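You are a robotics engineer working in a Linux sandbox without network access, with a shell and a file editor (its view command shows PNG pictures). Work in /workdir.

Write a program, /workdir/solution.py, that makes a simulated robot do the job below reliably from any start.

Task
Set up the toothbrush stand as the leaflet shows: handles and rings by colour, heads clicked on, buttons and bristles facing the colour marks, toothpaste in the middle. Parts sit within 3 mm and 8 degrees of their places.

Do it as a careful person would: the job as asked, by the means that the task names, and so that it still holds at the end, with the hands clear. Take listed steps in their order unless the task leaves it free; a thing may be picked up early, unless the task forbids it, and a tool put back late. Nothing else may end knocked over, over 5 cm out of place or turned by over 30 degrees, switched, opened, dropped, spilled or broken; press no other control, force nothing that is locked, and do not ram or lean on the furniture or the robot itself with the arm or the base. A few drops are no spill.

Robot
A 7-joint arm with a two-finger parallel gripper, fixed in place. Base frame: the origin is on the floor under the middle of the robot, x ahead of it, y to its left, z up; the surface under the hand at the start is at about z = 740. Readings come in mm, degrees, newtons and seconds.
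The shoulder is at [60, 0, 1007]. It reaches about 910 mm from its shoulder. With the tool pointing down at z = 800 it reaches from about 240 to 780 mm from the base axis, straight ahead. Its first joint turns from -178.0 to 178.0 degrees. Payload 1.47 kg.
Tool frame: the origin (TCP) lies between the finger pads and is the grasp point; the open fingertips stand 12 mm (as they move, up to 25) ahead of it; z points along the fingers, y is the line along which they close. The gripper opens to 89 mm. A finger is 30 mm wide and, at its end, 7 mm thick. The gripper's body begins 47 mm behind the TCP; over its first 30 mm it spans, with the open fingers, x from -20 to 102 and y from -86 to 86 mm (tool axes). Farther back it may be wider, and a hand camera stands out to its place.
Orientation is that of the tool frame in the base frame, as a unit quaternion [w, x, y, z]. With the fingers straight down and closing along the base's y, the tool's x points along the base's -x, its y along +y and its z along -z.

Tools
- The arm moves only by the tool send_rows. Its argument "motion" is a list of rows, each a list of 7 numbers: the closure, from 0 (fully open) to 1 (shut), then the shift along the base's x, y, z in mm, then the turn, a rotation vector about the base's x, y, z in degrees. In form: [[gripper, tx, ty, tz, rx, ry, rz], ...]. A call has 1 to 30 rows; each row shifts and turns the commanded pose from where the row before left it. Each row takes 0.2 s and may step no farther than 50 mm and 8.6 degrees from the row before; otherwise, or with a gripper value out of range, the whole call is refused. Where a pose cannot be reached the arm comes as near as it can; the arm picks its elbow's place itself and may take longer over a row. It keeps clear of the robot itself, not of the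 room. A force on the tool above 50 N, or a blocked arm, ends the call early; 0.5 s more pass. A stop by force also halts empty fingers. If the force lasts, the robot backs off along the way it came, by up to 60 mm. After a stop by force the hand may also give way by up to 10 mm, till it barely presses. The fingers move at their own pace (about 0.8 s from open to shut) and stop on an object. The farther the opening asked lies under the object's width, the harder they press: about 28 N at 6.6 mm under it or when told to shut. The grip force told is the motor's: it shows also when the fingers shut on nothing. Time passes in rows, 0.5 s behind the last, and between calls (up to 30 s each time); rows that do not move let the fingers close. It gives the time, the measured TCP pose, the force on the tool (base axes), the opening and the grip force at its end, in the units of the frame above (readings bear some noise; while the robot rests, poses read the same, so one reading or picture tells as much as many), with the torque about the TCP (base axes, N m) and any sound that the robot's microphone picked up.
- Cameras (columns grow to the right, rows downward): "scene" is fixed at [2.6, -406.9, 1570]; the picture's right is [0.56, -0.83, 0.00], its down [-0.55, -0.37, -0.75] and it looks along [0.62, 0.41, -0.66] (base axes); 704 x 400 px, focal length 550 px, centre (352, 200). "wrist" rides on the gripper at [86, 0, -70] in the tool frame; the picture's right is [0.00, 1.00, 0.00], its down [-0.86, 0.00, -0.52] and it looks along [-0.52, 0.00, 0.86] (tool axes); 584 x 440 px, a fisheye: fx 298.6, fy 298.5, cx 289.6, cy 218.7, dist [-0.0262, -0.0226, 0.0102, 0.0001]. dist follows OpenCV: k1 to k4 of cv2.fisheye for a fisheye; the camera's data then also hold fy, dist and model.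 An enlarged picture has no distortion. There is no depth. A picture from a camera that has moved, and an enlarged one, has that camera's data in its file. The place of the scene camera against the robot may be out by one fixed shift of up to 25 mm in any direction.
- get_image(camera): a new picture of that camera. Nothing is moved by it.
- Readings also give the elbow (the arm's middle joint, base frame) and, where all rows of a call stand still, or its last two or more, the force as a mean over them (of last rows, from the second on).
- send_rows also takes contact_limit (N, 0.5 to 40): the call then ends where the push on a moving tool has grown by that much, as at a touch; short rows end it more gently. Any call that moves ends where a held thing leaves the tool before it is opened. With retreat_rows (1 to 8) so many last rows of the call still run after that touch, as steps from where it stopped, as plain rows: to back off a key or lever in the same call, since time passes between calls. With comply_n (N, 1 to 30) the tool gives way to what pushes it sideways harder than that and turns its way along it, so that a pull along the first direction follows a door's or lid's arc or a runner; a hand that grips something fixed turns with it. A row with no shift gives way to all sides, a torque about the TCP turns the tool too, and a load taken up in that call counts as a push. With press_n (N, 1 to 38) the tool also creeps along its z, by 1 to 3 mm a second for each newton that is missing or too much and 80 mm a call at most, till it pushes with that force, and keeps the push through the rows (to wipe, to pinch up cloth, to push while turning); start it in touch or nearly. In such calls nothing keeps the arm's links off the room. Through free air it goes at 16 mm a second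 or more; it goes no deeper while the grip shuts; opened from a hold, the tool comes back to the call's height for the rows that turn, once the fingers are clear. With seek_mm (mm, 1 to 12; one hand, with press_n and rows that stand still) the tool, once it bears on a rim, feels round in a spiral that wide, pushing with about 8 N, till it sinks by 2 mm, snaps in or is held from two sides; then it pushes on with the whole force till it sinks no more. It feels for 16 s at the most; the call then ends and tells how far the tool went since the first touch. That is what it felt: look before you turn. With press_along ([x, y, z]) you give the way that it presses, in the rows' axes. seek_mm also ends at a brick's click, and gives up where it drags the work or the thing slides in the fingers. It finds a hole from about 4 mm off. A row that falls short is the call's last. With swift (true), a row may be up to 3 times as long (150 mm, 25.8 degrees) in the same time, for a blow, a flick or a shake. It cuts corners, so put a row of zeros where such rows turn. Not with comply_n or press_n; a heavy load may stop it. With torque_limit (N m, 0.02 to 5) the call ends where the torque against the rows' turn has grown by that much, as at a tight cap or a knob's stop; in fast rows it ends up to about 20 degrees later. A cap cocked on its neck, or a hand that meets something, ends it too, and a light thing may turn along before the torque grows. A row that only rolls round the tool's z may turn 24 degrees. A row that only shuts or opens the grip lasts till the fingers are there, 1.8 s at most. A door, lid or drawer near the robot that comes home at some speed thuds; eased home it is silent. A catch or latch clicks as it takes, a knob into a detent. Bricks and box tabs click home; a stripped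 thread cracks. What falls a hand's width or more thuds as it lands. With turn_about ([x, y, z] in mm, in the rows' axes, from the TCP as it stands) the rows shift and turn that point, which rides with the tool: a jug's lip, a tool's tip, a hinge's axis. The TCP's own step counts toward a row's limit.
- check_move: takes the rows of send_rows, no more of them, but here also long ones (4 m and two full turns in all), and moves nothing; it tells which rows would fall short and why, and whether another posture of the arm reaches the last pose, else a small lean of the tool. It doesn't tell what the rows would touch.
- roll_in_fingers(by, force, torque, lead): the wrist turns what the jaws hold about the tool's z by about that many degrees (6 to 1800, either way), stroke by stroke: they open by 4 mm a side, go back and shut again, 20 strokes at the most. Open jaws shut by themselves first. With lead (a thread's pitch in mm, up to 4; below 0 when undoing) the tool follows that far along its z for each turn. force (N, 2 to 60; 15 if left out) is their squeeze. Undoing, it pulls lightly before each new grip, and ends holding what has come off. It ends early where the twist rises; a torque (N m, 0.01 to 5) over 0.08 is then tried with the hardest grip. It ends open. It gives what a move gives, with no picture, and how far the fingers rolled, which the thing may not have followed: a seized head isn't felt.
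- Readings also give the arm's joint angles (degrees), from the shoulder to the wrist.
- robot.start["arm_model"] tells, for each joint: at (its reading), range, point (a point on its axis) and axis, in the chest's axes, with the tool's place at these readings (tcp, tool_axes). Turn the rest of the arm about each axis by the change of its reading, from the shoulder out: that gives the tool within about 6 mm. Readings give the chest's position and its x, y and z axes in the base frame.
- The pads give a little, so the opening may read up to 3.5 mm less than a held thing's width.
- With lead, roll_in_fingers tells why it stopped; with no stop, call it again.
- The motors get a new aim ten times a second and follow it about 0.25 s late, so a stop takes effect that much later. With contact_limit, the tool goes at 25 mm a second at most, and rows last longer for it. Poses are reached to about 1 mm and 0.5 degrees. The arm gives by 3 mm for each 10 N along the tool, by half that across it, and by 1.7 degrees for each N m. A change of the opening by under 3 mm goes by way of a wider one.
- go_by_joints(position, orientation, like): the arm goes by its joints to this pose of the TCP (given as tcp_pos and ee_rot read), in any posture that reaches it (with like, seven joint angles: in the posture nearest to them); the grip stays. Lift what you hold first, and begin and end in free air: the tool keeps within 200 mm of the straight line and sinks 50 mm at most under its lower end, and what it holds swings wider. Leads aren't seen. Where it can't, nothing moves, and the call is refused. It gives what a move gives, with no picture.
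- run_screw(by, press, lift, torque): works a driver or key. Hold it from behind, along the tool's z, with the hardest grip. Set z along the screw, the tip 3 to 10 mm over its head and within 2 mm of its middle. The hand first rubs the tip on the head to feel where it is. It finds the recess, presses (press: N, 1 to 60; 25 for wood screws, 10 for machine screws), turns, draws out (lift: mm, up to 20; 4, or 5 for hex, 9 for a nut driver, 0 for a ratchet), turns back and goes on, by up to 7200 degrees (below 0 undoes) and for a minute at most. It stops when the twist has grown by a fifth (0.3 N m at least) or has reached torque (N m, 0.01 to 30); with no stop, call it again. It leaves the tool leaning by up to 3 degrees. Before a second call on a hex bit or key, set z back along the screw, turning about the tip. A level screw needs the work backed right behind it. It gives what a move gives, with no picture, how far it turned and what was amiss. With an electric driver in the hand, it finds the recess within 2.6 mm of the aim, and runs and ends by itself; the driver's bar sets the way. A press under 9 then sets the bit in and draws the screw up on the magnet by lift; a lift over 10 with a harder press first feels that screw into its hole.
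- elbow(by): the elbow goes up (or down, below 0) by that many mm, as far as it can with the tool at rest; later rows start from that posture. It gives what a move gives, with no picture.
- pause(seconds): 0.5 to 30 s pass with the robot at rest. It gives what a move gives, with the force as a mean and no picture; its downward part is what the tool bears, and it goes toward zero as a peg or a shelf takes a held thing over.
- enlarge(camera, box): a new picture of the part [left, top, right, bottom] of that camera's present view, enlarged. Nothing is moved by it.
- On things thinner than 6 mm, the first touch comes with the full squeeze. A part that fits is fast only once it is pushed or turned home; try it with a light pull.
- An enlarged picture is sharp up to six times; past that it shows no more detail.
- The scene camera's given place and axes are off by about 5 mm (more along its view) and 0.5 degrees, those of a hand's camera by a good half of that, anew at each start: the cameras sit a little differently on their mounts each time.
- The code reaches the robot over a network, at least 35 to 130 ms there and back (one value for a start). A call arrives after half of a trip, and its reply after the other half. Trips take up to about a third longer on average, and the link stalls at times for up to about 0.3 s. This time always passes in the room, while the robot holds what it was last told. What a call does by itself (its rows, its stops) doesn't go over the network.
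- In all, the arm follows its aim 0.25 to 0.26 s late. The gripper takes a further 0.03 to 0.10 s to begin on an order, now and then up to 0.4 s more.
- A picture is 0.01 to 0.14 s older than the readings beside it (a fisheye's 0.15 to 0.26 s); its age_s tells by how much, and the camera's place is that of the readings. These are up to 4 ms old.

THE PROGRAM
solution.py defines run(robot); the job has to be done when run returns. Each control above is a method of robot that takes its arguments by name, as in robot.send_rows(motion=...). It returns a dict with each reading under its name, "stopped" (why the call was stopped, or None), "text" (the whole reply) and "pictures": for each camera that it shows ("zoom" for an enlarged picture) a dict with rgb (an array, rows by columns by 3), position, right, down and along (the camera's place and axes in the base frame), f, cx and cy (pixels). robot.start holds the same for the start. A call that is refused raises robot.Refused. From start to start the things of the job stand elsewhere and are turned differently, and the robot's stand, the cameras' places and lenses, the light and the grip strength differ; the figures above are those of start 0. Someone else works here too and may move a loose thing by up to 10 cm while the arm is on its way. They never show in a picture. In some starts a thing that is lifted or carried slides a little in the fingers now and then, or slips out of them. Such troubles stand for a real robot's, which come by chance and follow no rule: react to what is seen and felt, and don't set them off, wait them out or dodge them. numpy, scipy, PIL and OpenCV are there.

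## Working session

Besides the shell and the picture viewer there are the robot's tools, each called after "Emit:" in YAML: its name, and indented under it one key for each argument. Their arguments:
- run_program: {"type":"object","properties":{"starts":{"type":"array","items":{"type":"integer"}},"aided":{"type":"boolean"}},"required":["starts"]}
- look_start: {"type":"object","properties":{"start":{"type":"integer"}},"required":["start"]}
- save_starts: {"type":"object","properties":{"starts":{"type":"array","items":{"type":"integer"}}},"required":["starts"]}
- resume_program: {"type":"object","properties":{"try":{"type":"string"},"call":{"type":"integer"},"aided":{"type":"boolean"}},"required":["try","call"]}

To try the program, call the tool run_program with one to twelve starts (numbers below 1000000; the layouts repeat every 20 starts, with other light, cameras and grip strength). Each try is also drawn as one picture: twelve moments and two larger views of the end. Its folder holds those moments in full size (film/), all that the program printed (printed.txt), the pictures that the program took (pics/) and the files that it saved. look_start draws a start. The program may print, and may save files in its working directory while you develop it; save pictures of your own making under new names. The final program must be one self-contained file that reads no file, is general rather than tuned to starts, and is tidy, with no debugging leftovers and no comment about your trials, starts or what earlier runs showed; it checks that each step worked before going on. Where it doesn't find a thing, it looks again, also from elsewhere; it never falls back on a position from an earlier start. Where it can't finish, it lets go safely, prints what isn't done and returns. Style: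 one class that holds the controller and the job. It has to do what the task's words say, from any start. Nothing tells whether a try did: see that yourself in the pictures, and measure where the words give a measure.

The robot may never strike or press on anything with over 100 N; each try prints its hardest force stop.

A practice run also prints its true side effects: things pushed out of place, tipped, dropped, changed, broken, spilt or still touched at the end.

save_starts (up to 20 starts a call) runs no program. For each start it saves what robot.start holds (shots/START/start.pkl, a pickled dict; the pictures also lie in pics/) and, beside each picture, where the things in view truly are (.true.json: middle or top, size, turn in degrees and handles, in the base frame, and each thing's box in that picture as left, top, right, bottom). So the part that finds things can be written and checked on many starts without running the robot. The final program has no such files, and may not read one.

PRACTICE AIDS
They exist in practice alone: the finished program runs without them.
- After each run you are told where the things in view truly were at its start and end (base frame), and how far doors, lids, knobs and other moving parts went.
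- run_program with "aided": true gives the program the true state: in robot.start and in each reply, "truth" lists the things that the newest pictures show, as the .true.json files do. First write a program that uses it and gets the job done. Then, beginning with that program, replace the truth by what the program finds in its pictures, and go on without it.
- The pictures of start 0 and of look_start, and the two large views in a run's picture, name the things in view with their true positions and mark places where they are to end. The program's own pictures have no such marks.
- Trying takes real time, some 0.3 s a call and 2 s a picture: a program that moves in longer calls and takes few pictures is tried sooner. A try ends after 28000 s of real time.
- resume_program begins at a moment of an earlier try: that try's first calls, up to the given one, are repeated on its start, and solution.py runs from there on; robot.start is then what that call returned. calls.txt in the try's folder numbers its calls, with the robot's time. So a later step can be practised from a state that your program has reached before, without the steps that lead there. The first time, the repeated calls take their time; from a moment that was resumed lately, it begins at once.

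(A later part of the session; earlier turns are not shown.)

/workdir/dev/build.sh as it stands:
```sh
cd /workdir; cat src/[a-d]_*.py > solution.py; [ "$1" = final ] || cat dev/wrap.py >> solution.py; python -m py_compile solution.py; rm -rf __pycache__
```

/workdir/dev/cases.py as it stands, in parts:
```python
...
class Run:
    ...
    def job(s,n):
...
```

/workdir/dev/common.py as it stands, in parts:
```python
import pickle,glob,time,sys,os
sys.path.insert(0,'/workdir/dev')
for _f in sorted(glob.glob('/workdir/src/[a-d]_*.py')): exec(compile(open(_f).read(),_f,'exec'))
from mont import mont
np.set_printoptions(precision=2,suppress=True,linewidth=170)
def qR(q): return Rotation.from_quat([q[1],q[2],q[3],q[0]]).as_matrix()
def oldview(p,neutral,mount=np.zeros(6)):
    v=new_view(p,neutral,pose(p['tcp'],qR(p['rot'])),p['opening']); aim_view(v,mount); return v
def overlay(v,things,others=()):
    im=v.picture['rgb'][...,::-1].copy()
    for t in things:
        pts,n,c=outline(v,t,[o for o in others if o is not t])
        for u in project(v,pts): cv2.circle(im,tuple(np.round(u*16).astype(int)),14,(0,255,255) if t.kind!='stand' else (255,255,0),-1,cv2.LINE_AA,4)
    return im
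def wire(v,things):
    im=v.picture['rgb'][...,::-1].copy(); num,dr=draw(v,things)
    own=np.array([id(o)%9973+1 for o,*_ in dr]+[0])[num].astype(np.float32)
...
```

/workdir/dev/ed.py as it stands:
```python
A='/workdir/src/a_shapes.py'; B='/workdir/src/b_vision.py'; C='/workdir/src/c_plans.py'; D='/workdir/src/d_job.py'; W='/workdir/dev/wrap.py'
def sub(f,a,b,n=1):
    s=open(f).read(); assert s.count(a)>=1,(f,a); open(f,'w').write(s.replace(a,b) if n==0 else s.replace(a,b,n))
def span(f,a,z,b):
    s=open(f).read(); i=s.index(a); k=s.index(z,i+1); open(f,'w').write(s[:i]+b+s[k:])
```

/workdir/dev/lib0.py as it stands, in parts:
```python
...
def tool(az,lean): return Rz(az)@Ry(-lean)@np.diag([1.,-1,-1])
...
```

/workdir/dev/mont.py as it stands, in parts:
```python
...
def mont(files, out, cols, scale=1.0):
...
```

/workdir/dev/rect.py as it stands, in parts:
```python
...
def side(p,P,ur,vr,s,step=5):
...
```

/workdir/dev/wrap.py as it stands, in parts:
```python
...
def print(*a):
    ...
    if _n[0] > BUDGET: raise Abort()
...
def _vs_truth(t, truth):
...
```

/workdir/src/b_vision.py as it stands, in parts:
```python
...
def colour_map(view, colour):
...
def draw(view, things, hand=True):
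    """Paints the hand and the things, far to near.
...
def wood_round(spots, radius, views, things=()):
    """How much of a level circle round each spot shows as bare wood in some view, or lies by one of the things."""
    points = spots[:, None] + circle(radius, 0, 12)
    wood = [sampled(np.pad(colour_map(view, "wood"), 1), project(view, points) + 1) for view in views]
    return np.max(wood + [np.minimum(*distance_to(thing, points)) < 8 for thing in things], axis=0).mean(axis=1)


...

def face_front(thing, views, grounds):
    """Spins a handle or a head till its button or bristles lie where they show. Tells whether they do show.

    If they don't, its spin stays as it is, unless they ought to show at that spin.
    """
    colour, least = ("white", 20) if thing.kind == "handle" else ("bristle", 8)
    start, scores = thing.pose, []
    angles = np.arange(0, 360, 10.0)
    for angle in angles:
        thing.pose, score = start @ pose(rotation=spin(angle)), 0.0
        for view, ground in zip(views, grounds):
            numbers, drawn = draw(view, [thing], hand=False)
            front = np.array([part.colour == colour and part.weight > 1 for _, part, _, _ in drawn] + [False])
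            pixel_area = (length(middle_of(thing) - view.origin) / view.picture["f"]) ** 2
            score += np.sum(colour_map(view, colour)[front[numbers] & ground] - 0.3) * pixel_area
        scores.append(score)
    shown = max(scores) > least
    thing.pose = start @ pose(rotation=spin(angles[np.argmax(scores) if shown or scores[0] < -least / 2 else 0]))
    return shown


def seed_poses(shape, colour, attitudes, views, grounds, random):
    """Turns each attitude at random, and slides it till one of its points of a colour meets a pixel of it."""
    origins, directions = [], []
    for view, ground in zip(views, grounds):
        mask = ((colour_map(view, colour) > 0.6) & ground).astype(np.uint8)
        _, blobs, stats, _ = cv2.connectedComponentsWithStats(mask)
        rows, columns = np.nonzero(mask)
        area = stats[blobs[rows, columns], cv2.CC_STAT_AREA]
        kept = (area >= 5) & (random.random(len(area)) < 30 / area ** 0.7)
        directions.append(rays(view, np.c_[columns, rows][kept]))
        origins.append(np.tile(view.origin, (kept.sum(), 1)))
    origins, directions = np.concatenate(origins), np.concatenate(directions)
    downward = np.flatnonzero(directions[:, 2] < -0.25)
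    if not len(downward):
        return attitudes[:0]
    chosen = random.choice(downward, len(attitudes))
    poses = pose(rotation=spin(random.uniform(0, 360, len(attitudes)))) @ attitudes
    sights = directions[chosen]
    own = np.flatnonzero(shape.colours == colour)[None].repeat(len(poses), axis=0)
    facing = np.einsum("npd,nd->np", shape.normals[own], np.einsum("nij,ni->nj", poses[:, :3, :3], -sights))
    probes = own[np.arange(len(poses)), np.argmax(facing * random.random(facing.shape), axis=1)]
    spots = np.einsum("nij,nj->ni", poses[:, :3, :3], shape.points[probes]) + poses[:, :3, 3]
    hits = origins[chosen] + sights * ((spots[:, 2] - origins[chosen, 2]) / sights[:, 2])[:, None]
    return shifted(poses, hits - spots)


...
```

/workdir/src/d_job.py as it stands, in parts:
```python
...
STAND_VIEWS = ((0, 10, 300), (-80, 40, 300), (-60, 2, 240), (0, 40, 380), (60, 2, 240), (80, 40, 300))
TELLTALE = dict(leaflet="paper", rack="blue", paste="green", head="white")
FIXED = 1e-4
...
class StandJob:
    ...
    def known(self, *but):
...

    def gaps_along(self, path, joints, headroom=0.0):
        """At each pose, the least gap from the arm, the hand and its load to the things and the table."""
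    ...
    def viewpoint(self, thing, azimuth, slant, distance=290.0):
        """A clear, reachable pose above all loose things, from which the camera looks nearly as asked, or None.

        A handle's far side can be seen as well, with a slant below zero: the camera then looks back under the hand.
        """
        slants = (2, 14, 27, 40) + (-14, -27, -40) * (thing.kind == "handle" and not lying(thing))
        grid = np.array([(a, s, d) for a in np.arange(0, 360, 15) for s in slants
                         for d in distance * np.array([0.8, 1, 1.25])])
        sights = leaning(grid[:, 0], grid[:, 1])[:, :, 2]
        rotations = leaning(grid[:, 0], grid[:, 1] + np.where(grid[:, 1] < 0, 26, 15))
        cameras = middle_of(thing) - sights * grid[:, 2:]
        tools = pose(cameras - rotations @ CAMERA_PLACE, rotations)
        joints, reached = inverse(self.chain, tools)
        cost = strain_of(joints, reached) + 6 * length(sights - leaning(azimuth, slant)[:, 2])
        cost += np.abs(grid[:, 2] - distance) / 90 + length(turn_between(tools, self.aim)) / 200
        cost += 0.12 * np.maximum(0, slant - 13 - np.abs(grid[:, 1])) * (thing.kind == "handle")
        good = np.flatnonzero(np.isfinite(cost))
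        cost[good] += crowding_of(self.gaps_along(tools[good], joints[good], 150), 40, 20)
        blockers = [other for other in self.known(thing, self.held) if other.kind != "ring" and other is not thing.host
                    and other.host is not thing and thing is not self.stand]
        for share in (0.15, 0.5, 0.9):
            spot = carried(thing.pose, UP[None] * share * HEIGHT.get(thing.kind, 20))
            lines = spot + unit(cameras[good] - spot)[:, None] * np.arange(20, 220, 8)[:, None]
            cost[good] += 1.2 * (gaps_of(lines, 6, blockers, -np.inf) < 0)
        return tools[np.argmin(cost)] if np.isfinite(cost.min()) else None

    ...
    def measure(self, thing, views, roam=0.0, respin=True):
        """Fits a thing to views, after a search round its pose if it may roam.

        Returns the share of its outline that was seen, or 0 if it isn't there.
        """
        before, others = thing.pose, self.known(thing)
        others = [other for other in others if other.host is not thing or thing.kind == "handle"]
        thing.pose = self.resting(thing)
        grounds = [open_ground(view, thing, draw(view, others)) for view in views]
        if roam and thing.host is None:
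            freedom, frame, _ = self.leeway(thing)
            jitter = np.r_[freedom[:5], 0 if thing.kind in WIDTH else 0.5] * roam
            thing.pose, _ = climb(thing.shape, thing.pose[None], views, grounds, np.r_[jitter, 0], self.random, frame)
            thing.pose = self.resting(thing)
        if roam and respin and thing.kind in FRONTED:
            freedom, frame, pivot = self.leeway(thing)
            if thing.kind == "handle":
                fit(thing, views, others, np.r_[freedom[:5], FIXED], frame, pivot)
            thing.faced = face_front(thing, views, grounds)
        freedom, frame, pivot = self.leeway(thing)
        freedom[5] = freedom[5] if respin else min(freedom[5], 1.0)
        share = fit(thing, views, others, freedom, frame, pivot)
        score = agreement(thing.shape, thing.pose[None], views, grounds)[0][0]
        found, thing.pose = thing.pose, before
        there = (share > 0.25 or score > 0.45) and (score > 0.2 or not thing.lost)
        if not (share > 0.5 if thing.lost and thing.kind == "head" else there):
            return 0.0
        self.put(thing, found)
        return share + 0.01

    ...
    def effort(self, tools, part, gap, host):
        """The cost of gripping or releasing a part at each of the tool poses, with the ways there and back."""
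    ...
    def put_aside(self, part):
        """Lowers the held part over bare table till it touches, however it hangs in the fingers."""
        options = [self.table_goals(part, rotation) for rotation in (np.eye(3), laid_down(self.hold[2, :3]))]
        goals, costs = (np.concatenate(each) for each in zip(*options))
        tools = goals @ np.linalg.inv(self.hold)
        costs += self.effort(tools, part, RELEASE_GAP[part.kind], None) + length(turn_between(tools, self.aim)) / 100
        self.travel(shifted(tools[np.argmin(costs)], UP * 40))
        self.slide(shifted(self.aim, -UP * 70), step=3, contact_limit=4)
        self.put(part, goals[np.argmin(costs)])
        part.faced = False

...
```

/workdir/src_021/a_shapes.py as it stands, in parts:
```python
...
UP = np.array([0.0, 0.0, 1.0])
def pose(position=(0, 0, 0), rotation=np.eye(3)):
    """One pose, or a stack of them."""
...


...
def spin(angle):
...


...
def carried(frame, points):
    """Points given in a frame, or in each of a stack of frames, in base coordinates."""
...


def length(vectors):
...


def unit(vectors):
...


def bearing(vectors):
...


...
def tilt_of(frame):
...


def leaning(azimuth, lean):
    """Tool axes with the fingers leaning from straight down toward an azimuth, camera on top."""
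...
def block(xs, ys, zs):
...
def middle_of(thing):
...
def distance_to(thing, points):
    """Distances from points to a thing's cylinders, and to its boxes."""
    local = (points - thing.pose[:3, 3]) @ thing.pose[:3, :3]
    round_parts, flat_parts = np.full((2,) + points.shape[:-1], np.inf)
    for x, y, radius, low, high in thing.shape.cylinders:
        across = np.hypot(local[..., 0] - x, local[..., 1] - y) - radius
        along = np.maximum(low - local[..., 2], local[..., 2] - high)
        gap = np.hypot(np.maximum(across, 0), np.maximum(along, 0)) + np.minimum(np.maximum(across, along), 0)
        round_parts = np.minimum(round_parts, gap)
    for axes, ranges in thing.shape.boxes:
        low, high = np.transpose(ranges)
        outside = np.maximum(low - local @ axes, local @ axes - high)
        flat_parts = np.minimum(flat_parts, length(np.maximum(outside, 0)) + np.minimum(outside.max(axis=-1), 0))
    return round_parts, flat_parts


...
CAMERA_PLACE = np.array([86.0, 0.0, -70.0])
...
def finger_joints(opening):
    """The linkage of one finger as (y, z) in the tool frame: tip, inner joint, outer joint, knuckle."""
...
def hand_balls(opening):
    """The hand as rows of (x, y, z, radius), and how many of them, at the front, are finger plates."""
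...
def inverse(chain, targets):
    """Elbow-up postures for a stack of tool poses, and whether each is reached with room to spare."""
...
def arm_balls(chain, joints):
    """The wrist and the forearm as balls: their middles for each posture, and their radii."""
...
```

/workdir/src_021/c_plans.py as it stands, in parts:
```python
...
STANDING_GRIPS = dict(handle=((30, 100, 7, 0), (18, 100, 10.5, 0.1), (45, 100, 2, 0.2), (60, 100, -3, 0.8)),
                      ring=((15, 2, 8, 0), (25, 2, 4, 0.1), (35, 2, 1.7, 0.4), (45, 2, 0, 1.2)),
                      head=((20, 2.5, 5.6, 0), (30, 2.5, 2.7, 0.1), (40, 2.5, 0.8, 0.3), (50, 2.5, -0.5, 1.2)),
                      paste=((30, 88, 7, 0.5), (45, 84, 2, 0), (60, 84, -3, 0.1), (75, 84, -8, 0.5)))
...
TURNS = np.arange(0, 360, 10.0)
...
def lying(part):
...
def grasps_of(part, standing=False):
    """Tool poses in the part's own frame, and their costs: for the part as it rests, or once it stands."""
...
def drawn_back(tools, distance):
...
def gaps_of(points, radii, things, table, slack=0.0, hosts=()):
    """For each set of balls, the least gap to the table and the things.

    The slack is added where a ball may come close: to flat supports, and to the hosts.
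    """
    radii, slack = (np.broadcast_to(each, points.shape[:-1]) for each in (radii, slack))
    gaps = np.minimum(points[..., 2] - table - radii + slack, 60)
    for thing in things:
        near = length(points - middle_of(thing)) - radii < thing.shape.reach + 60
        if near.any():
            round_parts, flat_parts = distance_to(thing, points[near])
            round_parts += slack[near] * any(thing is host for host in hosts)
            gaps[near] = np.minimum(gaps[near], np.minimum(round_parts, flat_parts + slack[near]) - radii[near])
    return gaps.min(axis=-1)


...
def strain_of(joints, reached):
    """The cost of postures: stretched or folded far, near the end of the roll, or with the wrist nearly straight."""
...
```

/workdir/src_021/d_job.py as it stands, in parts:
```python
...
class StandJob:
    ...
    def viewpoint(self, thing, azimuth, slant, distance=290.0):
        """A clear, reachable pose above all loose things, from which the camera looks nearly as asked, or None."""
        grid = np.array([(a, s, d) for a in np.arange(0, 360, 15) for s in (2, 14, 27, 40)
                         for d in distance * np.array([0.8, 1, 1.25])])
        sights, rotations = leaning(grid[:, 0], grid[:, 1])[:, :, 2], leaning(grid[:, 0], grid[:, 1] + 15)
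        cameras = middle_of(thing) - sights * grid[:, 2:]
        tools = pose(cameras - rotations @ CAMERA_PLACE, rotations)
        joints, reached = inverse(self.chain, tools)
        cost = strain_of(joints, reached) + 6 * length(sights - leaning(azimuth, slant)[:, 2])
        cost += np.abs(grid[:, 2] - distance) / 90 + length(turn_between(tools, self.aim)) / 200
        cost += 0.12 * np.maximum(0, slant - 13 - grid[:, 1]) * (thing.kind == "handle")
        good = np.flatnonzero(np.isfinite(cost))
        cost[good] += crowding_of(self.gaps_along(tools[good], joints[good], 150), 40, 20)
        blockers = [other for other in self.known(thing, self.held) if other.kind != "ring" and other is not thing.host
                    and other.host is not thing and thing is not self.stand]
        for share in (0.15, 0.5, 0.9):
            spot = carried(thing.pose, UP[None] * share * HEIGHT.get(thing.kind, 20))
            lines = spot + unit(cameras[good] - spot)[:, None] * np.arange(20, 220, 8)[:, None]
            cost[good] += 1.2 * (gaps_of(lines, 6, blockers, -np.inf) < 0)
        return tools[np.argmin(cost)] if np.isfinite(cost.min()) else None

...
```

```bash
cd /workdir; for s in 69 31 32; do grep -v '^   \.' runs/023_start$s/log.txt | grep -B8 -m1 "can't be gripped" | cut -c1-220; echo; done;  grep -v '^   \.' runs/023_start69/log.txt | grep -A40 'paste slipped' | cut -c1-200
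```

```text
PRINT Setback: the orange ring slipped out of the fingers.
M157 orange handle on stand P86 f998 ok q 0.87 0.59 moved [-0.5  0.   0. ] [-0.   0.1 -0.3] faced err [ 1.2  0.7 -0.2] yaw 0 tilt 0/0
M159 orange handle on stand P87 f1527 ok q 0.92 0.58 moved [ 0.2 -0.2 -0.1] [ 0.2 -0.3  0. ] faced err [ 1.   0.2 -0.3] yaw 0 tilt 0/0
M160 orange ring on handle P87 f1527 FAIL q 0.00 -0.44 moved [0. 0. 0.] [0. 0. 0.]  err [ 59.6  13.5 162.6] yaw 0 tilt 0/180
S161 orange ring  0.88 [596.1  73.1 740. ] err [ 1.1 -0.9  0.5] yaw 0 tilt 0/180
M163 orange ring  P90 f1826 ok q 0.89 0.78 moved [-0.5  0.7 -0. ] [-0.  0.  0.]  err [ 0.6 -0.2  0.5] yaw 0 tilt 0/180
G 388 []
PLAN orange ring NONE
PRINT Setback: the orange ring can't be gripped where it is.

M151 teal ring on handle P103 f1536 FAIL q 0.00 -0.44 moved [0. 0. 0.] [0. 0. 0.]  err [ 36.4   5.2 140.6] yaw 0 tilt 0/0
S152 teal ring  -1.00 False ?
S153 teal ring  -1.00 False ?
S154 teal ring propped 0.90 [712.9 -34.5 761.5] err [-0.4  0.7 -0.1] yaw 0 tilt 12/0
M156 teal ring  P118 f1823 ok q 0.88 0.79 moved [  2.3  -0.2 -10. ] [-10.4   3.5  -0.5]  err [  2.1   1.3 -10.1] yaw 0 tilt 1/0
M158 teal ring  P119 f1823 ok q 0.78 0.85 moved [-2.7 -0.7 10. ] [-0.6  0.8 -0.1]  err [-0.5  0.7 -0.1] yaw 0 tilt 0/0
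G 453 []
PLAN teal ring NONE
PRINT Setback: the teal ring can't be gripped where it is.

M145 purple ring on handle P80 f1536 FAIL q 0.00 -0.43 moved [0. 0. 0.] [0. 0. 0.]  err [-13.4  30.8 140.6] yaw 0 tilt 1/0
S146 purple ring  -1.00 False ?
S147 purple ring  -1.00 False ?
S148 purple ring propped 0.89 [608.9 -24.6 770.9] err [0.5 1.2 0.4] yaw 0 tilt 172/0
M150 purple ring  P95 f1821 ok q 0.90 0.77 moved [-0.4 -0.1 -5.5] [-1.   3.7 -0.2]  err [ 0.4  1.2 -5.1] yaw 0 tilt 5/0
M152 purple ring  P96 f1821 ok q 0.88 0.83 moved [-0.4  0.2  5.2] [3.5 2.4 0.8]  err [0.2 1.2 0.1] yaw 0 tilt 2/0
G 381 []
PLAN purple ring NONE
PRINT Setback: the purple ring can't be gripped where it is.

PRINT Setback: the paste slipped out of the fingers.
M391 stand  P187 f758 ok q 0.75 0.46 moved [-0.   0.1 -0. ] [0. 0. 0.]  err [ 0.2  0.1 -0. ] yaw 0 tilt 0/0
CAL [0.12, -0.13, -2.71, 0.01, 0.0, 0.2] table 740.00 ('red', 'teal', 'purple', 'orange') (np.float64(0.93522312851487), 0) [699.2 -32.9 740. ] 110.4 err [ 1.2  0.1 -0. ] yaw 0 tilt 0/0
M393 paste on stand P188 f907 FAIL q 0.02 -0.69 moved [0. 0. 0.] [0. 0. 0.]  err [-200.8  260.1   75. ] yaw 0 tilt 0/90
S394 paste  -1.00 False ?
S395 paste  -1.00 False ?
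S396 paste propped -1.00 False ?
S397 paste  -1.00 False ?
S398 paste propped -1.00 False ?
PRINT Setback: the paste is nowhere to be seen.
M405 stand  P224 f760 ok q 0.75 0.46 moved [ 0.1 -0.1  0.1] [ 0. -0. -0.]  err [ 0.3 -0.   0.1] yaw 0 tilt 0/0
CAL [0.06, -0.24, -2.72, 0.06, -0.02, 0.18] table 740.00 ('red', 'teal', 'purple', 'orange') (np.float64(0.9332784738961898), 0) [699.2 -33.1 740. ] 110.4 err [ 0.2 -0.1 -0. ] yaw 0 tilt 0/0
M407 paste on stand P225 f906 FAIL q 0.02 -0.68 moved [0. 0. 0.] [0. 0. 0.]  err [-200.8  259.9   75. ] yaw 0 tilt 0/90
S408 paste  -1.00 False ?
S409 paste  0.42 [ 946.8 -460.6  758. ] err [  20.2 -101.8   -0. ] yaw 0 tilt 90/90
S410 paste propped -1.00 False ?
M412 paste  P240 f1042 FAIL q 0.15 0.20 moved [0. 0. 0.] [0. 0. 0.]  err [  20.2 -101.8   -0. ] yaw 0 tilt 90/90
S413 paste propped -1.00 False ?
M414 paste  P240 f1042 FAIL q 0.12 0.01 moved [0. 0. 0.] [0. 0. 0.]  err [  20.2 -101.8   -0. ] yaw 0 tilt 90/90
M415 paste  P240 f1042 FAIL q 0.27 0.10 moved [0. 0. 0.] [0. 0. 0.]  err [  20.2 -101.8   18.4] yaw 0 tilt 105/90
M416 paste  P240 f1042 FAIL q 0.08 -0.06 moved [0. 0. 0.] [0. 0. 0.]  err [  20.2 -101.8   18.4] yaw 0 tilt 75/90
M417 paste  P240 f1042 FAIL q 0.18 0.20 moved [0. 0. 0.] [0. 0. 0.]  err [  20.2 -101.8   18.4] yaw 0 tilt 105/90
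M418 paste  P240 f1042 FAIL q 0.16 0.18 moved [0. 0. 0.] [0. 0. 0.]  err [  20.2 -101.8   18.4] yaw 0 tilt 75/90
S419 paste  0.29 [ 882.3 -311.4  758. ] err [ 14.6 -81.6  -0. ] yaw 0 tilt 90/90
S420 paste propped -1.00 False ?
M422 paste  P241 f1073 FAIL q 0.13 0.04 moved [0. 0. 0.] [0. 0. 0.]  err [ 14.6 -81.6  -0. ] yaw 0 tilt 90/90
S423 paste propped -1.00 False ?
M424 paste  P241 f1073 FAIL q 0.06 0.03 moved [0. 0. 0.] [0. 0. 0.]  err [ 14.6 -81.6  -0. ] yaw 0 tilt 90/90
M425 paste  P241 f1073 FAIL q 0.07 0.07 moved [0. 0. 0.] [0. 0. 0.]  err [ 14.6 -81.6  18.4] yaw 0 tilt 105/90
M426 paste  P241 f1073 FAIL q 0.19 0.12 moved [0. 0. 0.] [0. 0. 0.]  err [ 14.6 -81.6  18.4] yaw 0 tilt 75/90
M427 paste  P241 f1073 FAIL q 0.14 0.02 moved [0. 0. 0.] [0. 0. 0.]  err [ 14.6 -81.6  18.4] yaw 0 tilt 105/90
M428 paste  P241 f1073 FAIL q 0.16 -0.05 moved [0. 0. 0.] [0. 0. 0.]  err [ 14.6 -81.6  18.4] yaw 0 tilt 75/90
S429 paste  -1.00 False ?
S430 paste propped -1.00 False ?
S431 paste  -1.00 False ?
S432 paste propped -1.00 False ?
PRINT Setback: the paste is nowhere to be seen.
M439 stand  P263 f759 ok q 0.75 0.47 moved [-0.2 -0.  -0. ] [ 0.  0. -0.]  err [-0.  -0.1 -0. ] yaw 0 tilt 0/0
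CAL [-0.06, -0.29, -2.65, 0.05, -0.03, 0.21] table 740.00 ('red', 'teal', 'purple', 'orange') (np.float64(0.925800590129811), 0) [699.  -32.9 740. ] 110.5 err [ 0.   0.1 -0. ] yaw 0 tilt 0/0
S440 paste  -1.00 False ?
S441 paste  0.35 [ 945.9 -459.4  758. ] err [  20.4 -100.1   -0. ] yaw 0 tilt 90/90
```

```bash
cd /workdir; for d in runs/01[0-9]_* runs/02*; do [ -f $d/log.txt ] && f=$d/log.txt || f=$d/printed.txt; s=$(grep -E '^DROP|slipped|slid down' $f | sed -E 's/PRINT Setback: the //; s/Setback: the //; s/ out of the fingers.//; s/ in the fingers.//; s/DROP at row.*/D/' | tr '\n' ';'); echo "$(basename $d): $s"; done
```

```text
010_start0: 
011_start0: 
011_start25: 
012_start0: 
012_start25: 
013_start0: teal handle slipped;
013_start25: 
014_start0: 
014_start1: 
014_start2: 
014_start3: 
014_start4: purple handle slipped;teal ring slipped;
014_start5: 
015_start10: 
015_start4: head slipped;
015_start6: 
015_start7: 
015_start8: paste slipped;
015_start9: 
016_start11: D;orange handle slipped;D;head slipped;D;head slipped;
016_start12: teal handle slipped;D;purple handle slipped;D;red ring slipped;purple ring slipped;D;orange ring slipped;purple ring slipped;
016_start13: D;red handle slipped;D;orange ring slipped;D;head slipped;
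016_start14: D;teal ring slipped;
016_start15: D;D;purple ring slipped;D;red ring slipped;
016_start4: D;purple handle slipped;head slipped;
018_start36: 
019_start37: D;head slipped;D;paste slipped;
019_start38: D;D;
019_start39: D;head slipped;D;head slipped;D;head slipped;
019_start51: D;orange handle slipped;purple ring slipped;D;head slipped;D;head slipped;D;head slipped;head slipped;
019_start53: D;teal handle slipped;D;head slipped;D;head slipped;D;paste slipped;
019_start54: D;purple ring slipped;D;red ring slipped;D;head slipped;D;head slipped;head slipped;head slipped;
020_start40: D;head slipped;D;head slipped;D;paste slipped;
020_start41: D;head slipped;
020_start42: D;purple handle slipped;D;D;head slipped;
020_start58: D;red handle slipped;D;purple handle slipped;D;head slipped;D;paste slipped;
020_start59: D;
020_start74: D;D;head slipped;D;head slipped;D;head slipped;
021_start103: 
021_start105: 
021_start106: teal handle slipped;teal handle slipped;
021_start107: 
021_start108: 
021_start109: 
022_start63: red handle slipped;D;head slipped;D;head slipped;D;head slipped;
022_start65: D;orange handle slipped;D;red handle slipped;teal handle slipped;
022_start67: D;red handle slipped;D;purple handle slipped;D;teal ring slipped;D;paste slipped;
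022_start68: D;head slipped;
022_start69: D;teal handle slipped;D;purple handle slipped;D;head slipped;D;head slipped;D;paste slipped;
022_start70: D;red ring slipped;D;head slipped;D;paste slipped;
023_start31: D;teal handle slid down;D;red ring slipped;D;teal ring slipped;D;head slipped;D;paste slipped;
023_start32: D;teal ring slipped;D;purple ring slipped;
023_start33: D;purple handle slid down;
023_start34: D;red handle slipped;D;head slipped;
023_start49: D;head slipped;D;head slipped;D;paste slipped;
023_start69: purple handle slipped;D;orange ring slipped;D;D;head slipped;D;paste slipped;
```

```bash
cd /workdir; ls runs/023_start69/pics | sed -n '1,3p;240,246p'; export OMP_NUM_THREADS=1; cat > /tmp/t4.py <<'E'
exec(open('/workdir/dev/cases.py').read())
ims=[]
for d,n in (('023_start69',163),('023_start31',158),('023_start32',152),('023_start69',412),('023_start69',422),('023_start31',286)):
    r=Run(d); j,t,V,c=r.job(n); t.pose=c['result']; ims.append(overlay(V[-1],[t],j.known(t)))
mont(ims,'/workdir/view/a.png',3,.75)
E
timeout 100 python /tmp/t4.py
```

```text
000_scene.json
000_scene.png
000_wrist.json
1183_zoom.png
1184_zoom.json
1184_zoom.png
1187_zoom.json
1187_zoom.png
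1188_zoom.json
1188_zoom.png
```

View /workdir/view/a.png

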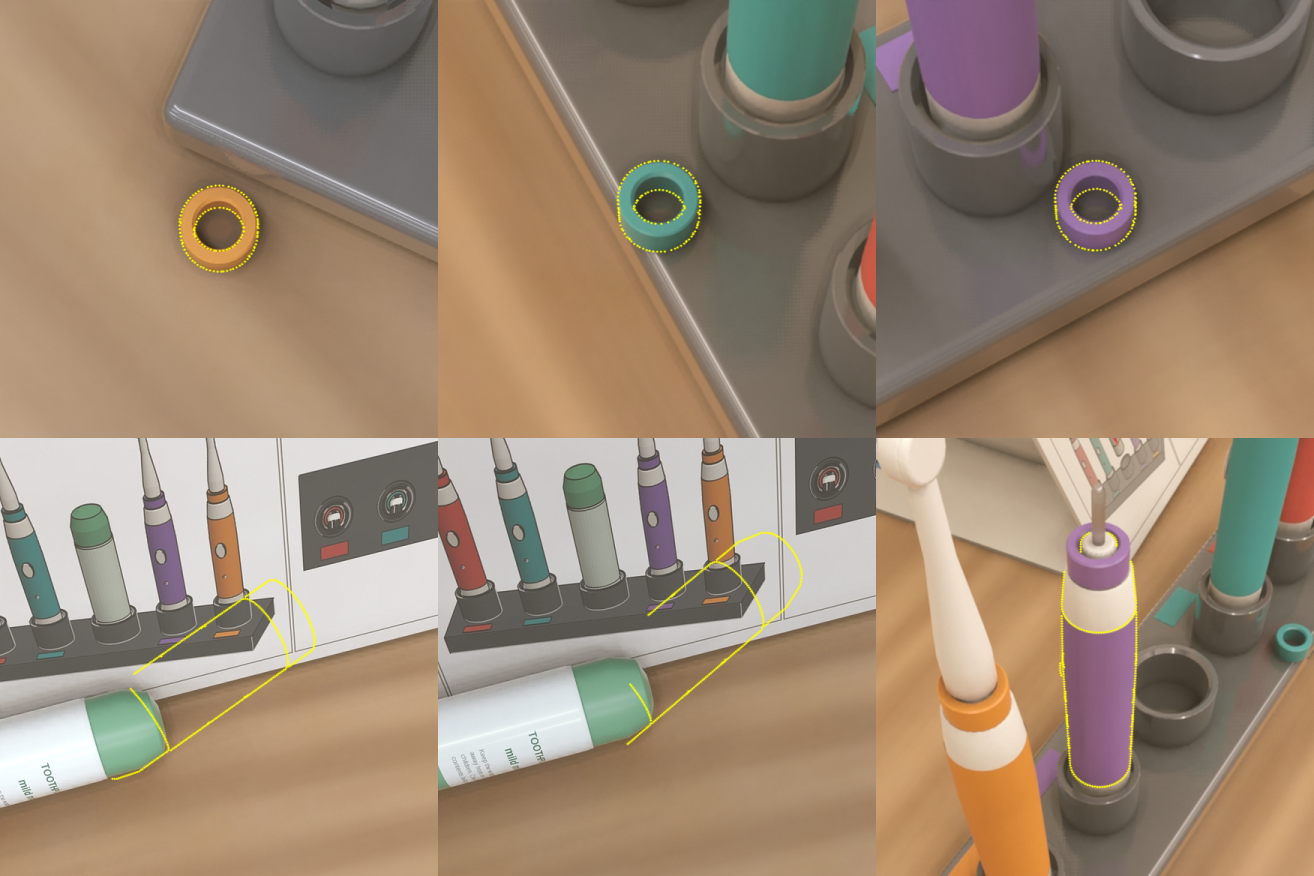

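```bash
cd /workdir; export OMP_NUM_THREADS=1 OPENBLAS_NUM_THREADS=1; cat > /tmp/t5.py <<'E'
exec(open('/workdir/dev/cases.py').read())
for d,n in (('023_start69',163),('023_start31',158),('023_start32',152)):
    r=Run(d); j,t,V,c=r.job(n); t.pose=c['result']; print(d,t.pose[:3,3],tilt_of(t.pose))
    for grip in ((5,2,12,0),(15,2,8,0),(25,2,4,0),(35,2,1.7,0),(45,2,0,0),(55,2,-2,0),(63,2,-3,0)):
      STANDING_GRIPS['ring']=(grip,)
      for flip in (0,180):
        G=grasps_of(t)[0]
        if flip:
            G=G@pose(rotation=spin(180.))
        tools=t.pose@G; things=j.known(t)
        balls,plates=hand_balls(34.)
        pl=np.min([gaps_of(carried(drawn_back(tools,k),balls[:plates,:3]),0,things,-np.inf) for k in (0,10,22,35,50)],axis=0)
        st=np.min([gaps_of(carried(drawn_back(tools,k),balls[:plates,:3][balls[:plates,2]>0]),0,things,-np.inf) for k in (0,10,22,35,50)],axis=0)
        body=np.min([gaps_of(carried(drawn_back(tools,k),balls[plates:,:3]),balls[plates:,3],things,j.table) for k in (0,10,22,35,50)],axis=0)
        q,ok=inverse(j.chain,tools); s=strain_of(q,ok); arm=gaps_of(*arm_balls(j.chain,q),things,j.table)
        m=np.where(np.isfinite(s),np.minimum(np.minimum(pl+3,body),arm-6),-99); k=np.argmax(m)
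        print('  lean',grip[0],'flip',flip,'best az %d plates %.1f body %.1f arm %.0f strain %.1f'%(TURNS[k],pl[k],body[k],arm[k],s[k]),'n ok',(m>3.5).sum())
E
timeout 300 python /tmp/t5.py
```

```text
023_start69 [595.61  73.83 740.  ] 0.0
  lean 5 flip 0 best az 300 plates -6.9 body -3.1 arm 34 strain 0.0 n ok 0
  lean 5 flip 180 best az 300 plates -6.9 body -3.8 arm 34 strain 1.7 n ok 0
  lean 15 flip 0 best az 310 plates -10.3 body -6.7 arm 60 strain 0.4 n ok 0
  lean 15 flip 180 best az 280 plates -7.3 body 1.5 arm 60 strain 3.5 n ok 0
  lean 25 flip 0 best az 310 plates -8.2 body -4.2 arm 60 strain 0.8 n ok 0
  lean 25 flip 180 best az 310 plates -8.2 body -4.2 arm 60 strain 0.8 n ok 0
  lean 35 flip 0 best az 320 plates -8.1 body -4.5 arm 60 strain 0.8 n ok 0
  lean 35 flip 180 best az 320 plates -8.1 body -4.5 arm 60 strain 0.1 n ok 0
  lean 45 flip 0 best az 300 plates -4.9 body -0.1 arm 60 strain 1.8 n ok 0
  lean 45 flip 180 best az 300 plates -4.9 body -0.1 arm 60 strain 0.3 n ok 0
  lean 55 flip 0 best az 300 plates -3.3 body 1.7 arm 60 strain 2.2 n ok 0
  lean 55 flip 180 best az 330 plates -7.7 body -20.3 arm 60 strain 0.0 n ok 0
  lean 63 flip 0 best az 300 plates -1.9 body 3.6 arm 60 strain 2.6 n ok 0
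  lean 63 flip 180 best az 330 plates -7.6 body -38.7 arm 60 strain 0.0 n ok 0
023_start31 [712.48 -35.32 761.44] 0.30332738123457625
  lean 5 flip 0 best az 320 plates -1.9 body -3.6 arm 27 strain 0.0 n ok 0
  lean 5 flip 180 best az 20 plates -7.1 body -9.3 arm 26 strain 0.9 n ok 0
  lean 15 flip 0 best az 320 plates -4.8 body -2.6 arm 51 strain 0.1 n ok 0
  lean 15 flip 180 best az 290 plates -10.6 body -7.7 arm 45 strain 0.9 n ok 0
  lean 25 flip 0 best az 310 plates -10.1 body -8.7 arm 60 strain 0.7 n ok 0
  lean 25 flip 180 best az 340 plates 1.9 body 8.9 arm 60 strain 3.0 n ok 1
  lean 35 flip 0 best az 300 plates -10.9 body -5.6 arm 60 strain 0.9 n ok 0
  lean 35 flip 180 best az 0 plates -5.6 body 6.3 arm 30 strain 0.8 n ok 0
  lean 45 flip 0 best az 300 plates -7.0 body -0.1 arm 60 strain 1.3 n ok 0
  lean 45 flip 180 best az 300 plates -7.0 body -0.1 arm 60 strain 0.6 n ok 0
  lean 55 flip 0 best az 290 plates -8.0 body -2.9 arm 60 strain 1.1 n ok 0
  lean 55 flip 180 best az 290 plates -8.0 body -2.9 arm 60 strain 0.0 n ok 0
  lean 63 flip 0 best az 290 plates -6.6 body -0.6 arm 60 strain 1.5 n ok 0
  lean 63 flip 180 best az 270 plates -8.7 body -16.6 arm 60 strain 0.0 n ok 0
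023_start32 [609.31 -24.77 761.61] 1.5383025113643392
  lean 5 flip 0 best az 170 plates -6.2 body -6.0 arm 26 strain 0.4 n ok 0
  lean 5 flip 180 best az 230 plates -8.9 body -12.3 arm 24 strain 0.0 n ok 0
  lean 15 flip 0 best az 210 plates -4.6 body -2.6 arm 48 strain 1.5 n ok 0
  lean 15 flip 180 best az 240 plates -10.3 body -8.2 arm 43 strain 0.0 n ok 0
  lean 25 flip 0 best az 220 plates -11.1 body -8.7 arm 60 strain 2.0 n ok 0
  lean 25 flip 180 best az 200 plates -1.3 body 4.4 arm 60 strain 0.0 n ok 0
  lean 35 flip 0 best az 230 plates -10.6 body -7.8 arm 45 strain 2.6 n ok 0
  lean 35 flip 180 best az 200 plates -1.1 body 4.6 arm 60 strain 0.0 n ok 0
  lean 45 flip 0 best az 200 plates -0.2 body 3.6 arm 60 strain 1.6 n ok 0
  lean 45 flip 180 best az 200 plates -0.2 body 4.6 arm 60 strain 0.0 n ok 0
  lean 55 flip 0 best az 200 plates 1.1 body 4.6 arm 49 strain 2.8 n ok 2
  lean 55 flip 180 best az 180 plates -3.6 body -0.1 arm 60 strain 0.0 n ok 0
  lean 63 flip 0 best az 190 plates 1.2 body 5.4 arm 32 strain 2.0 n ok 1
  lean 63 flip 180 best az 330 plates -13.7 body -14.3 arm 60 strain 0.0 n ok 0
```

```bash
cd /workdir; export OMP_NUM_THREADS=1 OPENBLAS_NUM_THREADS=1; cat > /tmp/t6.py <<'E'
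import sys
exec(open('/workdir/dev/cases.py').read())
rng=np.random.default_rng(1)
base=STANDING_GRIPS['ring']
def margin(j,t,tools,opening,back=(0,10,22,35,50)):
    things=j.known(t); balls,plates=hand_balls(opening)
    pl=np.min([gaps_of(carried(drawn_back(tools,k),balls[:plates,:3]),0,things,-np.inf) for k in back],axis=0)
    ok=pl>0.5; m=np.zeros(len(tools),bool)
    if not ok.any(): return m
    tools=tools[ok]
    body=np.min([gaps_of(carried(drawn_back(tools,k),balls[plates:,:3]),balls[plates:,3],things,j.table) for k in back],axis=0)
    q,r=inverse(j.chain,tools); s=strain_of(q,r); arm=gaps_of(*arm_balls(j.chain,q),things,j.table)
    m[ok]=(body>3.5)&(arm>9.5)&np.isfinite(s); return m
for d,n in eval(sys.argv[1]):
    r=Run(d); j,t,V,c=r.job(n); res=[]
    while len(res)<70:
        x,y=rng.uniform(-195,195),rng.uniform(-80,80); on=abs(x)<158 and abs(y)<43
        if not on and abs(x)<170 and abs(y)<55: continue
        P=j.stand.pose@pose([x,y,22*on])
        if distance_to(j.stand,P[:3,3][None]+UP*4)[0][0]<10: continue
        t.pose=P; STANDING_GRIPS['ring']=base
        G=grasps_of(t)[0]; a0=np.isfinite(j.effort(P@G,t,14,None)).any(); a=margin(j,t,P@G,34.).any()
        STANDING_GRIPS['ring']=base+((55,3,-1,0),(63,3.5,-1,0),(45,4,2,0)); G=grasps_of(t)[0]; b=a or margin(j,t,P@G,34.).any()
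        G2=G@pose(rotation=spin(180.)); cc=b or margin(j,t,P@G2,34.).any()
        e=cc or margin(j,t,P@np.concatenate([G,G2]),28.).any()
        az,ln,ro=np.array([(a_,l,o) for a_ in range(0,360,15) for l in (30,45,55) for o in (-35,35,145,-145)],float).T
        R=leaning(az,ln)@spin(ro); tip=finger_joints(0.)[0][1]; cor=block((-15,15),(-7,7),(tip,))@np.swapaxes(R,1,2)
        low=cor[np.arange(len(R)),np.argmin(cor[...,2],axis=1)]
        dr=margin(j,t,pose(P[:3,3]+UP*6-low,R),0.).any()
        res.append((on,a0,a,b,cc,e,dr,dr or a))
    res=np.array(res,float)
    print(d,'on',res[res[:,0]==1].mean(axis=0)[1:],int(res[:,0].sum()),'off',res[res[:,0]==0].mean(axis=0)[1:],flush=True)
E
(timeout 500 python /tmp/t6.py "(('023_start69',163),('023_start31',158))" > /tmp/o1.txt 2>&1 & timeout 500 python /tmp/t6.py "(('023_start32',152),)" > /tmp/o2.txt 2>&1; wait); echo "cols: effort-now true-now +leans +flip +narrow drag drag|now"; cat /tmp/o1.txt /tmp/o2.txt
```

```text
cols: effort-now true-now +leans +flip +narrow drag drag|now
023_start69 on [0.15 0.3  0.41 0.41 0.41 0.52 0.52] 27 off [0.53 0.53 0.58 0.58 0.63 0.77 0.77]
023_start31 on [0.   0.   0.05 0.05 0.05 0.4  0.4 ] 20 off [0.38 0.3  0.38 0.38 0.44 0.62 0.64]
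023_start32 on [0.26 0.44 0.67 0.67 0.67 0.81 0.81] 27 off [0.72 0.7  0.79 0.79 0.79 0.91 0.91]
```

```bash
cd /workdir; cat > /tmp/e2.py <<'E'
exec(open('/workdir/dev/ed.py').read())
span(B,'''    start, scores = thing.pose, []
''','''

def seed_poses''','''    start, angles = thing.pose, np.arange(0, 360, 10.0)
    scores = np.zeros((len(angles), len(views)))
    for row, angle in zip(scores, angles):
        thing.pose = start @ pose(rotation=spin(angle))
        for index, (view, ground) in enumerate(zip(views, grounds)):
            numbers, drawn = draw(view, [thing], hand=False)
            front = np.array([part.colour == colour and part.weight > 1 for _, part, _, _ in drawn] + [False])
            pixel_area = (length(middle_of(thing) - view.origin) / view.picture["f"]) ** 2
            row[index] = np.sum(colour_map(view, colour)[front[numbers] & ground] - 0.3) * pixel_area
    best = np.argmax(scores.sum(axis=1))
    shown = scores[best].max() > least
    thing.pose = start @ pose(rotation=spin(angles[best if shown or scores[0].min() < -least / 2 else 0]))
    return shown
''')
sub(D,'''        freedom[5] = freedom[5] if respin else min(freedom[5], 1.0)
''','''        if thing.kind == "handle" and not thing.faced:
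            freedom[5] = FIXED
        elif not respin:
            freedom[5] = min(freedom[5], 1.0)
''')
span(D,'''        """A clear, reachable pose above all loose things''','''        cameras = middle_of''','''        """A clear, reachable pose above all loose things, from which the camera looks nearly as asked, or None."""
        upright = thing.kind == "handle" and not lying(thing)
        grid = np.array([(heading, *look, away) for heading in np.arange(0, 360, 15)
                         for look in LOOKS + BACK_LOOKS * upright for away in distance * np.array([0.8, 1, 1.25])])
        sights, rotations = leaning(grid[:, 0], grid[:, 1])[:, :, 2], leaning(grid[:, 0], grid[:, 2])
''')
sub(D,'sights * grid[:, 2:]','sights * grid[:, 3:]')
sub(D,'np.abs(grid[:, 2] - distance)','np.abs(grid[:, 3] - distance)')
sub(D,'''0.12 * np.maximum(0, slant - 13 - np.abs(grid[:, 1])) * (thing.kind == "handle")''','''10 * np.maximum(0, 0.4 - sights @ spin(azimuth)[:, 0]) * upright''')
sub(D,'''TELLTALE =''','''# Close views: the slant of the sight and the lean of the tool. Looking back under the hand shows a thing's far side.
LOOKS = ((2, 17), (14, 29), (27, 42), (40, 55))
BACK_LOOKS = ((-17, 30), (-23, 24), (-30, 16), (-30, 0), (-40, -5))
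TELLTALE =''')
sub(C,'''(35, 2, 1.7, 0.4), (45, 2, 0, 1.2)),''','''(35, 2, 1.7, 0.4), (45, 2, 0, 1.2),
                            (55, 3, -1, 2.5), (63, 3.5, -1, 3.5)),''')
span(C,'''            round_parts, flat_parts = distance_to''','''    return gaps.min''','''            apart = distance_to(thing, points[near]) - radii[near]
            if thing.shape.boxes or any(thing is host for host in hosts):
                apart += np.clip(4 * apart, 0, slack[near])
            gaps[near] = np.minimum(gaps[near], apart)
''')
sub(C,'The slack is added where a ball may come close: to flat supports, and to the hosts.','The slack is added where a ball may come close: to the table, the stand, the rack and the hosts.')
span(A,'''    """Distances from points to a thing's cylinders''','''

# ----''','''    """Distances from points to a thing's cylinders and boxes; below zero within them."""
    local = (points - thing.pose[:3, 3]) @ thing.pose[:3, :3]
    least = np.full(points.shape[:-1], np.inf)
    for x, y, radius, low, high in thing.shape.cylinders:
        across = np.hypot(local[..., 0] - x, local[..., 1] - y) - radius
        along = np.maximum(low - local[..., 2], local[..., 2] - high)
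        gap = np.hypot(np.maximum(across, 0), np.maximum(along, 0)) + np.minimum(np.maximum(across, along), 0)
        least = np.minimum(least, gap)
    for axes, ranges in thing.shape.boxes:
        low, high = np.transpose(ranges)
        outside = np.maximum(low - local @ axes, local @ axes - high)
        least = np.minimum(least, length(np.maximum(outside, 0)) + np.minimum(outside.max(axis=-1), 0))
    return least
''')
sub(B,'np.minimum(*distance_to(thing, points))','distance_to(thing, points)')
E
python /tmp/e2.py; grep -n distance_to src/*.py; sh dev/build.sh; export OMP_NUM_THREADS=1 OPENBLAS_NUM_THREADS=1; cat > /tmp/t3.py <<'E'
import sys
exec(open('/workdir/dev/cases.py').read())
for d,ns in (('022_start69',(38,70,104,122,395,403,411,419)),('023_start31',(286,468))):
  r=Run(d)
  for n in ns:
    j,t,V,c=r.job(n); j.aim=j.tool; j.reading=dict(opening=37.0)
    out=[]
    for aside in (0,70,-70,140):
        T=j.viewpoint(t,bearing(t.pose[:3,1])+aside,40); cam=carried(T,CAMERA_PLACE[None])[0]; q=inverse(j.chain,T[None])[0]
        out.append('front %.2f d %.0f q4 %.0f gap %.0f'%(-unit(cam-middle_of(t))@t.pose[:3,1],length(cam-middle_of(t)),q[0][3],j.gaps_along(T[None],q)[0]))
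    print(n,t.name,out)
for d,n in (('023_start69',163),('023_start31',158),('023_start32',152)):
    r=Run(d); j,t,V,c=r.job(n); t.pose=c['result']; G,cost=grasps_of(t); e=j.effort(t.pose@G,t,14,None); print(d,np.isfinite(e).sum(),e.min())
E
timeout 200 python /tmp/t3.py
```

```text
src/a_shapes.py:254:def distance_to(thing, points):
src/b_vision.py:160:    return np.max(wood + [distance_to(thing, points) < 8 for thing in things], axis=0).mean(axis=1)
src/c_plans.py:113:            apart = distance_to(thing, points[near]) - radii[near]
38 red handle ['front 0.39 d 232 q4 69 gap 38', 'front 0.06 d 290 q4 81 gap 60', 'front 0.16 d 232 q4 67 gap 37', 'front -0.41 d 290 q4 136 gap 60']
70 teal handle ['front 0.50 d 232 q4 65 gap 45', 'front 0.06 d 290 q4 80 gap 51', 'front 0.16 d 290 q4 65 gap 56', 'front -0.41 d 290 q4 140 gap 60']
104 purple handle ['front 0.50 d 290 q4 69 gap 60', 'front 0.22 d 290 q4 63 gap 60', 'front 0.21 d 290 q4 70 gap 60', 'front -0.41 d 290 q4 142 gap 60']
122 orange handle ['front 0.50 d 290 q4 75 gap 60', 'front 0.22 d 290 q4 65 gap 60', 'front 0.21 d 290 q4 76 gap 52', 'front -0.41 d 290 q4 138 gap 60']
395 red handle ['front 0.29 d 290 q4 68 gap 37', 'front -0.19 d 290 q4 118 gap 40', 'front 0.12 d 290 q4 67 gap 37', 'front -0.41 d 290 q4 136 gap 60']
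403 teal handle ['front 0.39 d 290 q4 67 gap 48', 'front 0.24 d 232 q4 57 gap 32', 'front 0.36 d 290 q4 68 gap 39', 'front -0.40 d 290 q4 140 gap 60']
411 purple handle ['front 0.50 d 290 q4 68 gap 60', 'front 0.17 d 362 q4 56 gap 60', 'front 0.32 d 290 q4 69 gap 44', 'front -0.41 d 290 q4 141 gap 60']
419 orange handle ['front 0.50 d 290 q4 74 gap 60', 'front 0.20 d 290 q4 64 gap 60', 'front 0.17 d 362 q4 69 gap 60', 'front -0.43 d 290 q4 138 gap 60']
286 purple handle ['front 0.39 d 290 q4 51 gap 53', 'front -0.34 d 290 q4 66 gap 60', 'front -0.10 d 290 q4 68 gap 39', 'front -0.47 d 290 q4 99 gap 60']
468 purple handle ['front 0.39 d 290 q4 50 gap 48', 'front -0.33 d 290 q4 66 gap 60', 'front -0.31 d 290 q4 102 gap 38', 'front -0.46 d 290 q4 99 gap 60']
023_start69 0 inf
023_start31 0 inf
023_start32 1 4.584241342825867
```

```bash
cd /workdir; export OMP_NUM_THREADS=1 OPENBLAS_NUM_THREADS=1; cat > /tmp/t2.py <<'E'
import sys,re
exec(open('/workdir/dev/cases.py').read())
src=open('/workdir/src/b_vision.py').read(); i=src.index('def face_front'); k=src.index('def seed_poses')
L={}; exec(src[i:k].replace('    return shown','    L["s"]=scores[best]; return shown'))
for d in sys.argv[1:]:
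    r=Run(d); out=[]
    for n,c in enumerate(r.C):
        if c['what']!='measure' or c['held'] or c['args']['k'].get('respin') is False or not c['ok']: continue
        st=c['things'][c['thing']]
        if st['kind']!='head' or st['host'] and c['things'][st['host'][0]]['kind']!='rack' or st['host'] and st['faced']: continue
        j,t,V,c=r.job(n); T=c['views'][-1]['truth']
        ok=j.measure(t,V,roam=1)
        out.append('%s%s:%s'%('R' if t.host else 'L' if lying(t) else 'S',L['s'].round().astype(int),_vs_truth(t,T).split('yaw')[-1].split()[0]))
    print(d,*out,flush=True)
E
(timeout 500 python /tmp/t2.py 023_start69 023_start49 023_start31 022_start63 > /tmp/o1.txt 2>&1 &  timeout 500 python /tmp/t2.py 023_start32 023_start34 022_start68 022_start70 020_start74 > /tmp/o2.txt 2>&1; wait); cat /tmp/o1.txt /tmp/o2.txt
```

```text
023_start69 R[26]:-0 R[28]:-0 R[30]:-0 R[26]:-0 S[25]:0 L[14]:87 L[13 17]:17 S[26]:0 S[27]:0 R[6 7]:-1 S[27]:1 L[2]:-180 L[10  8]:-0 L[12]:0 L[ 8 12]:-0 S[26]:-0
023_start49 R[22]:0 R[27]:-0 R[27]:-0 R[27]:-0 S[25]:0 S[24]:0 S[23]:0 L[0]:0 L[0 1]:0 L[0]:0 L[0 2]:0 L[11]:0 L[7 5]:-0 L[0]:0 L[0 0]:0 L[11]:0 L[9 5]:0 S[21]:1 L[0]:0 L[0 1]:0 L[0]:0 L[0 1]:0 S[27]:-0 S[25]:-0
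023_start31 R[29]:-0 R[28]:-0 R[28]:0 R[29]:0 S[25]:0 S[24]:0 S[23]:0 S[24]:0 L[4]:81 L[ 6 13]:49 S[25]:0 S[13]:-1
022_start63 R[31]:-0 R[32]:-0 R[29]:-1 R[31]:-0 L[8]:179 L[-2 10]:-0 L[12]:-1 L[0 9]:-0 L[12]:101 L[15 18]:63 L[13]:63 L[17 19]:-68 L[16]:79 L[13 19]:75 L[18]:50 L[10 20]:15 S[16]:0 S[15]:0 L[11]:-1 L[12  1]:-0 L[8]:-1 L[2 6]:-0 S[18]:-0 L[15]:-65 L[14 20]:-67 L[22]:21 L[22 19]:40 S[23]:0
023_start32 R[19]:0 R[21]:0 R[25]:0 R[26]:0 S[28]:-0 S[28]:0
023_start34 R[28]:0 R[28]:0 R[23]:-0 R[26]:-0 L[6]:1 L[ 6 -1]:1 S[21]:-1 S[18]:-1 L[6]:1 L[8 6]:0 S[28]:1
022_start68 R[25]:-0 R[22]:-0 R[20]:-0 R[20]:-0 L[8]:-86 L[17  6]:82 L[16]:74 L[16 12]:80 L[18]:80 L[17 15]:75 S[22]:-0 S[24]:0
022_start70 R[25]:1 R[23]:0 R[27]:1 R[25]:1 S[25]:0 S[23]:0 L[12]:-77 L[18 14]:-73 S[27]:-0 L[20]:-68 L[19 14]:-75 L[18]:-87 L[18  7]:21 S[25]:0 S[22]:0
020_start74 R[27]:0 R[27]:0 R[27]:0 R[28]:-0 S[26]:-0 S[21]:-0 L[-1]:179 L[-3 -1]:180 L[4]:-0 L[-5  2]:-0 L[17]:0 L[18 15]:7 L[5]:-0 L[-2  0]:-0 S[15]:-0 L[6]:-0 L[6 3]:-0 L[11]:3 L[18 13]:4 S[13]:1 S[12]:1 L[5]:-0 L[-2  0]:-0 S[29]:0 S[22]:-1 S[27]:-1 S[27]:-1 S[23]:-1 S[22]:-0
```

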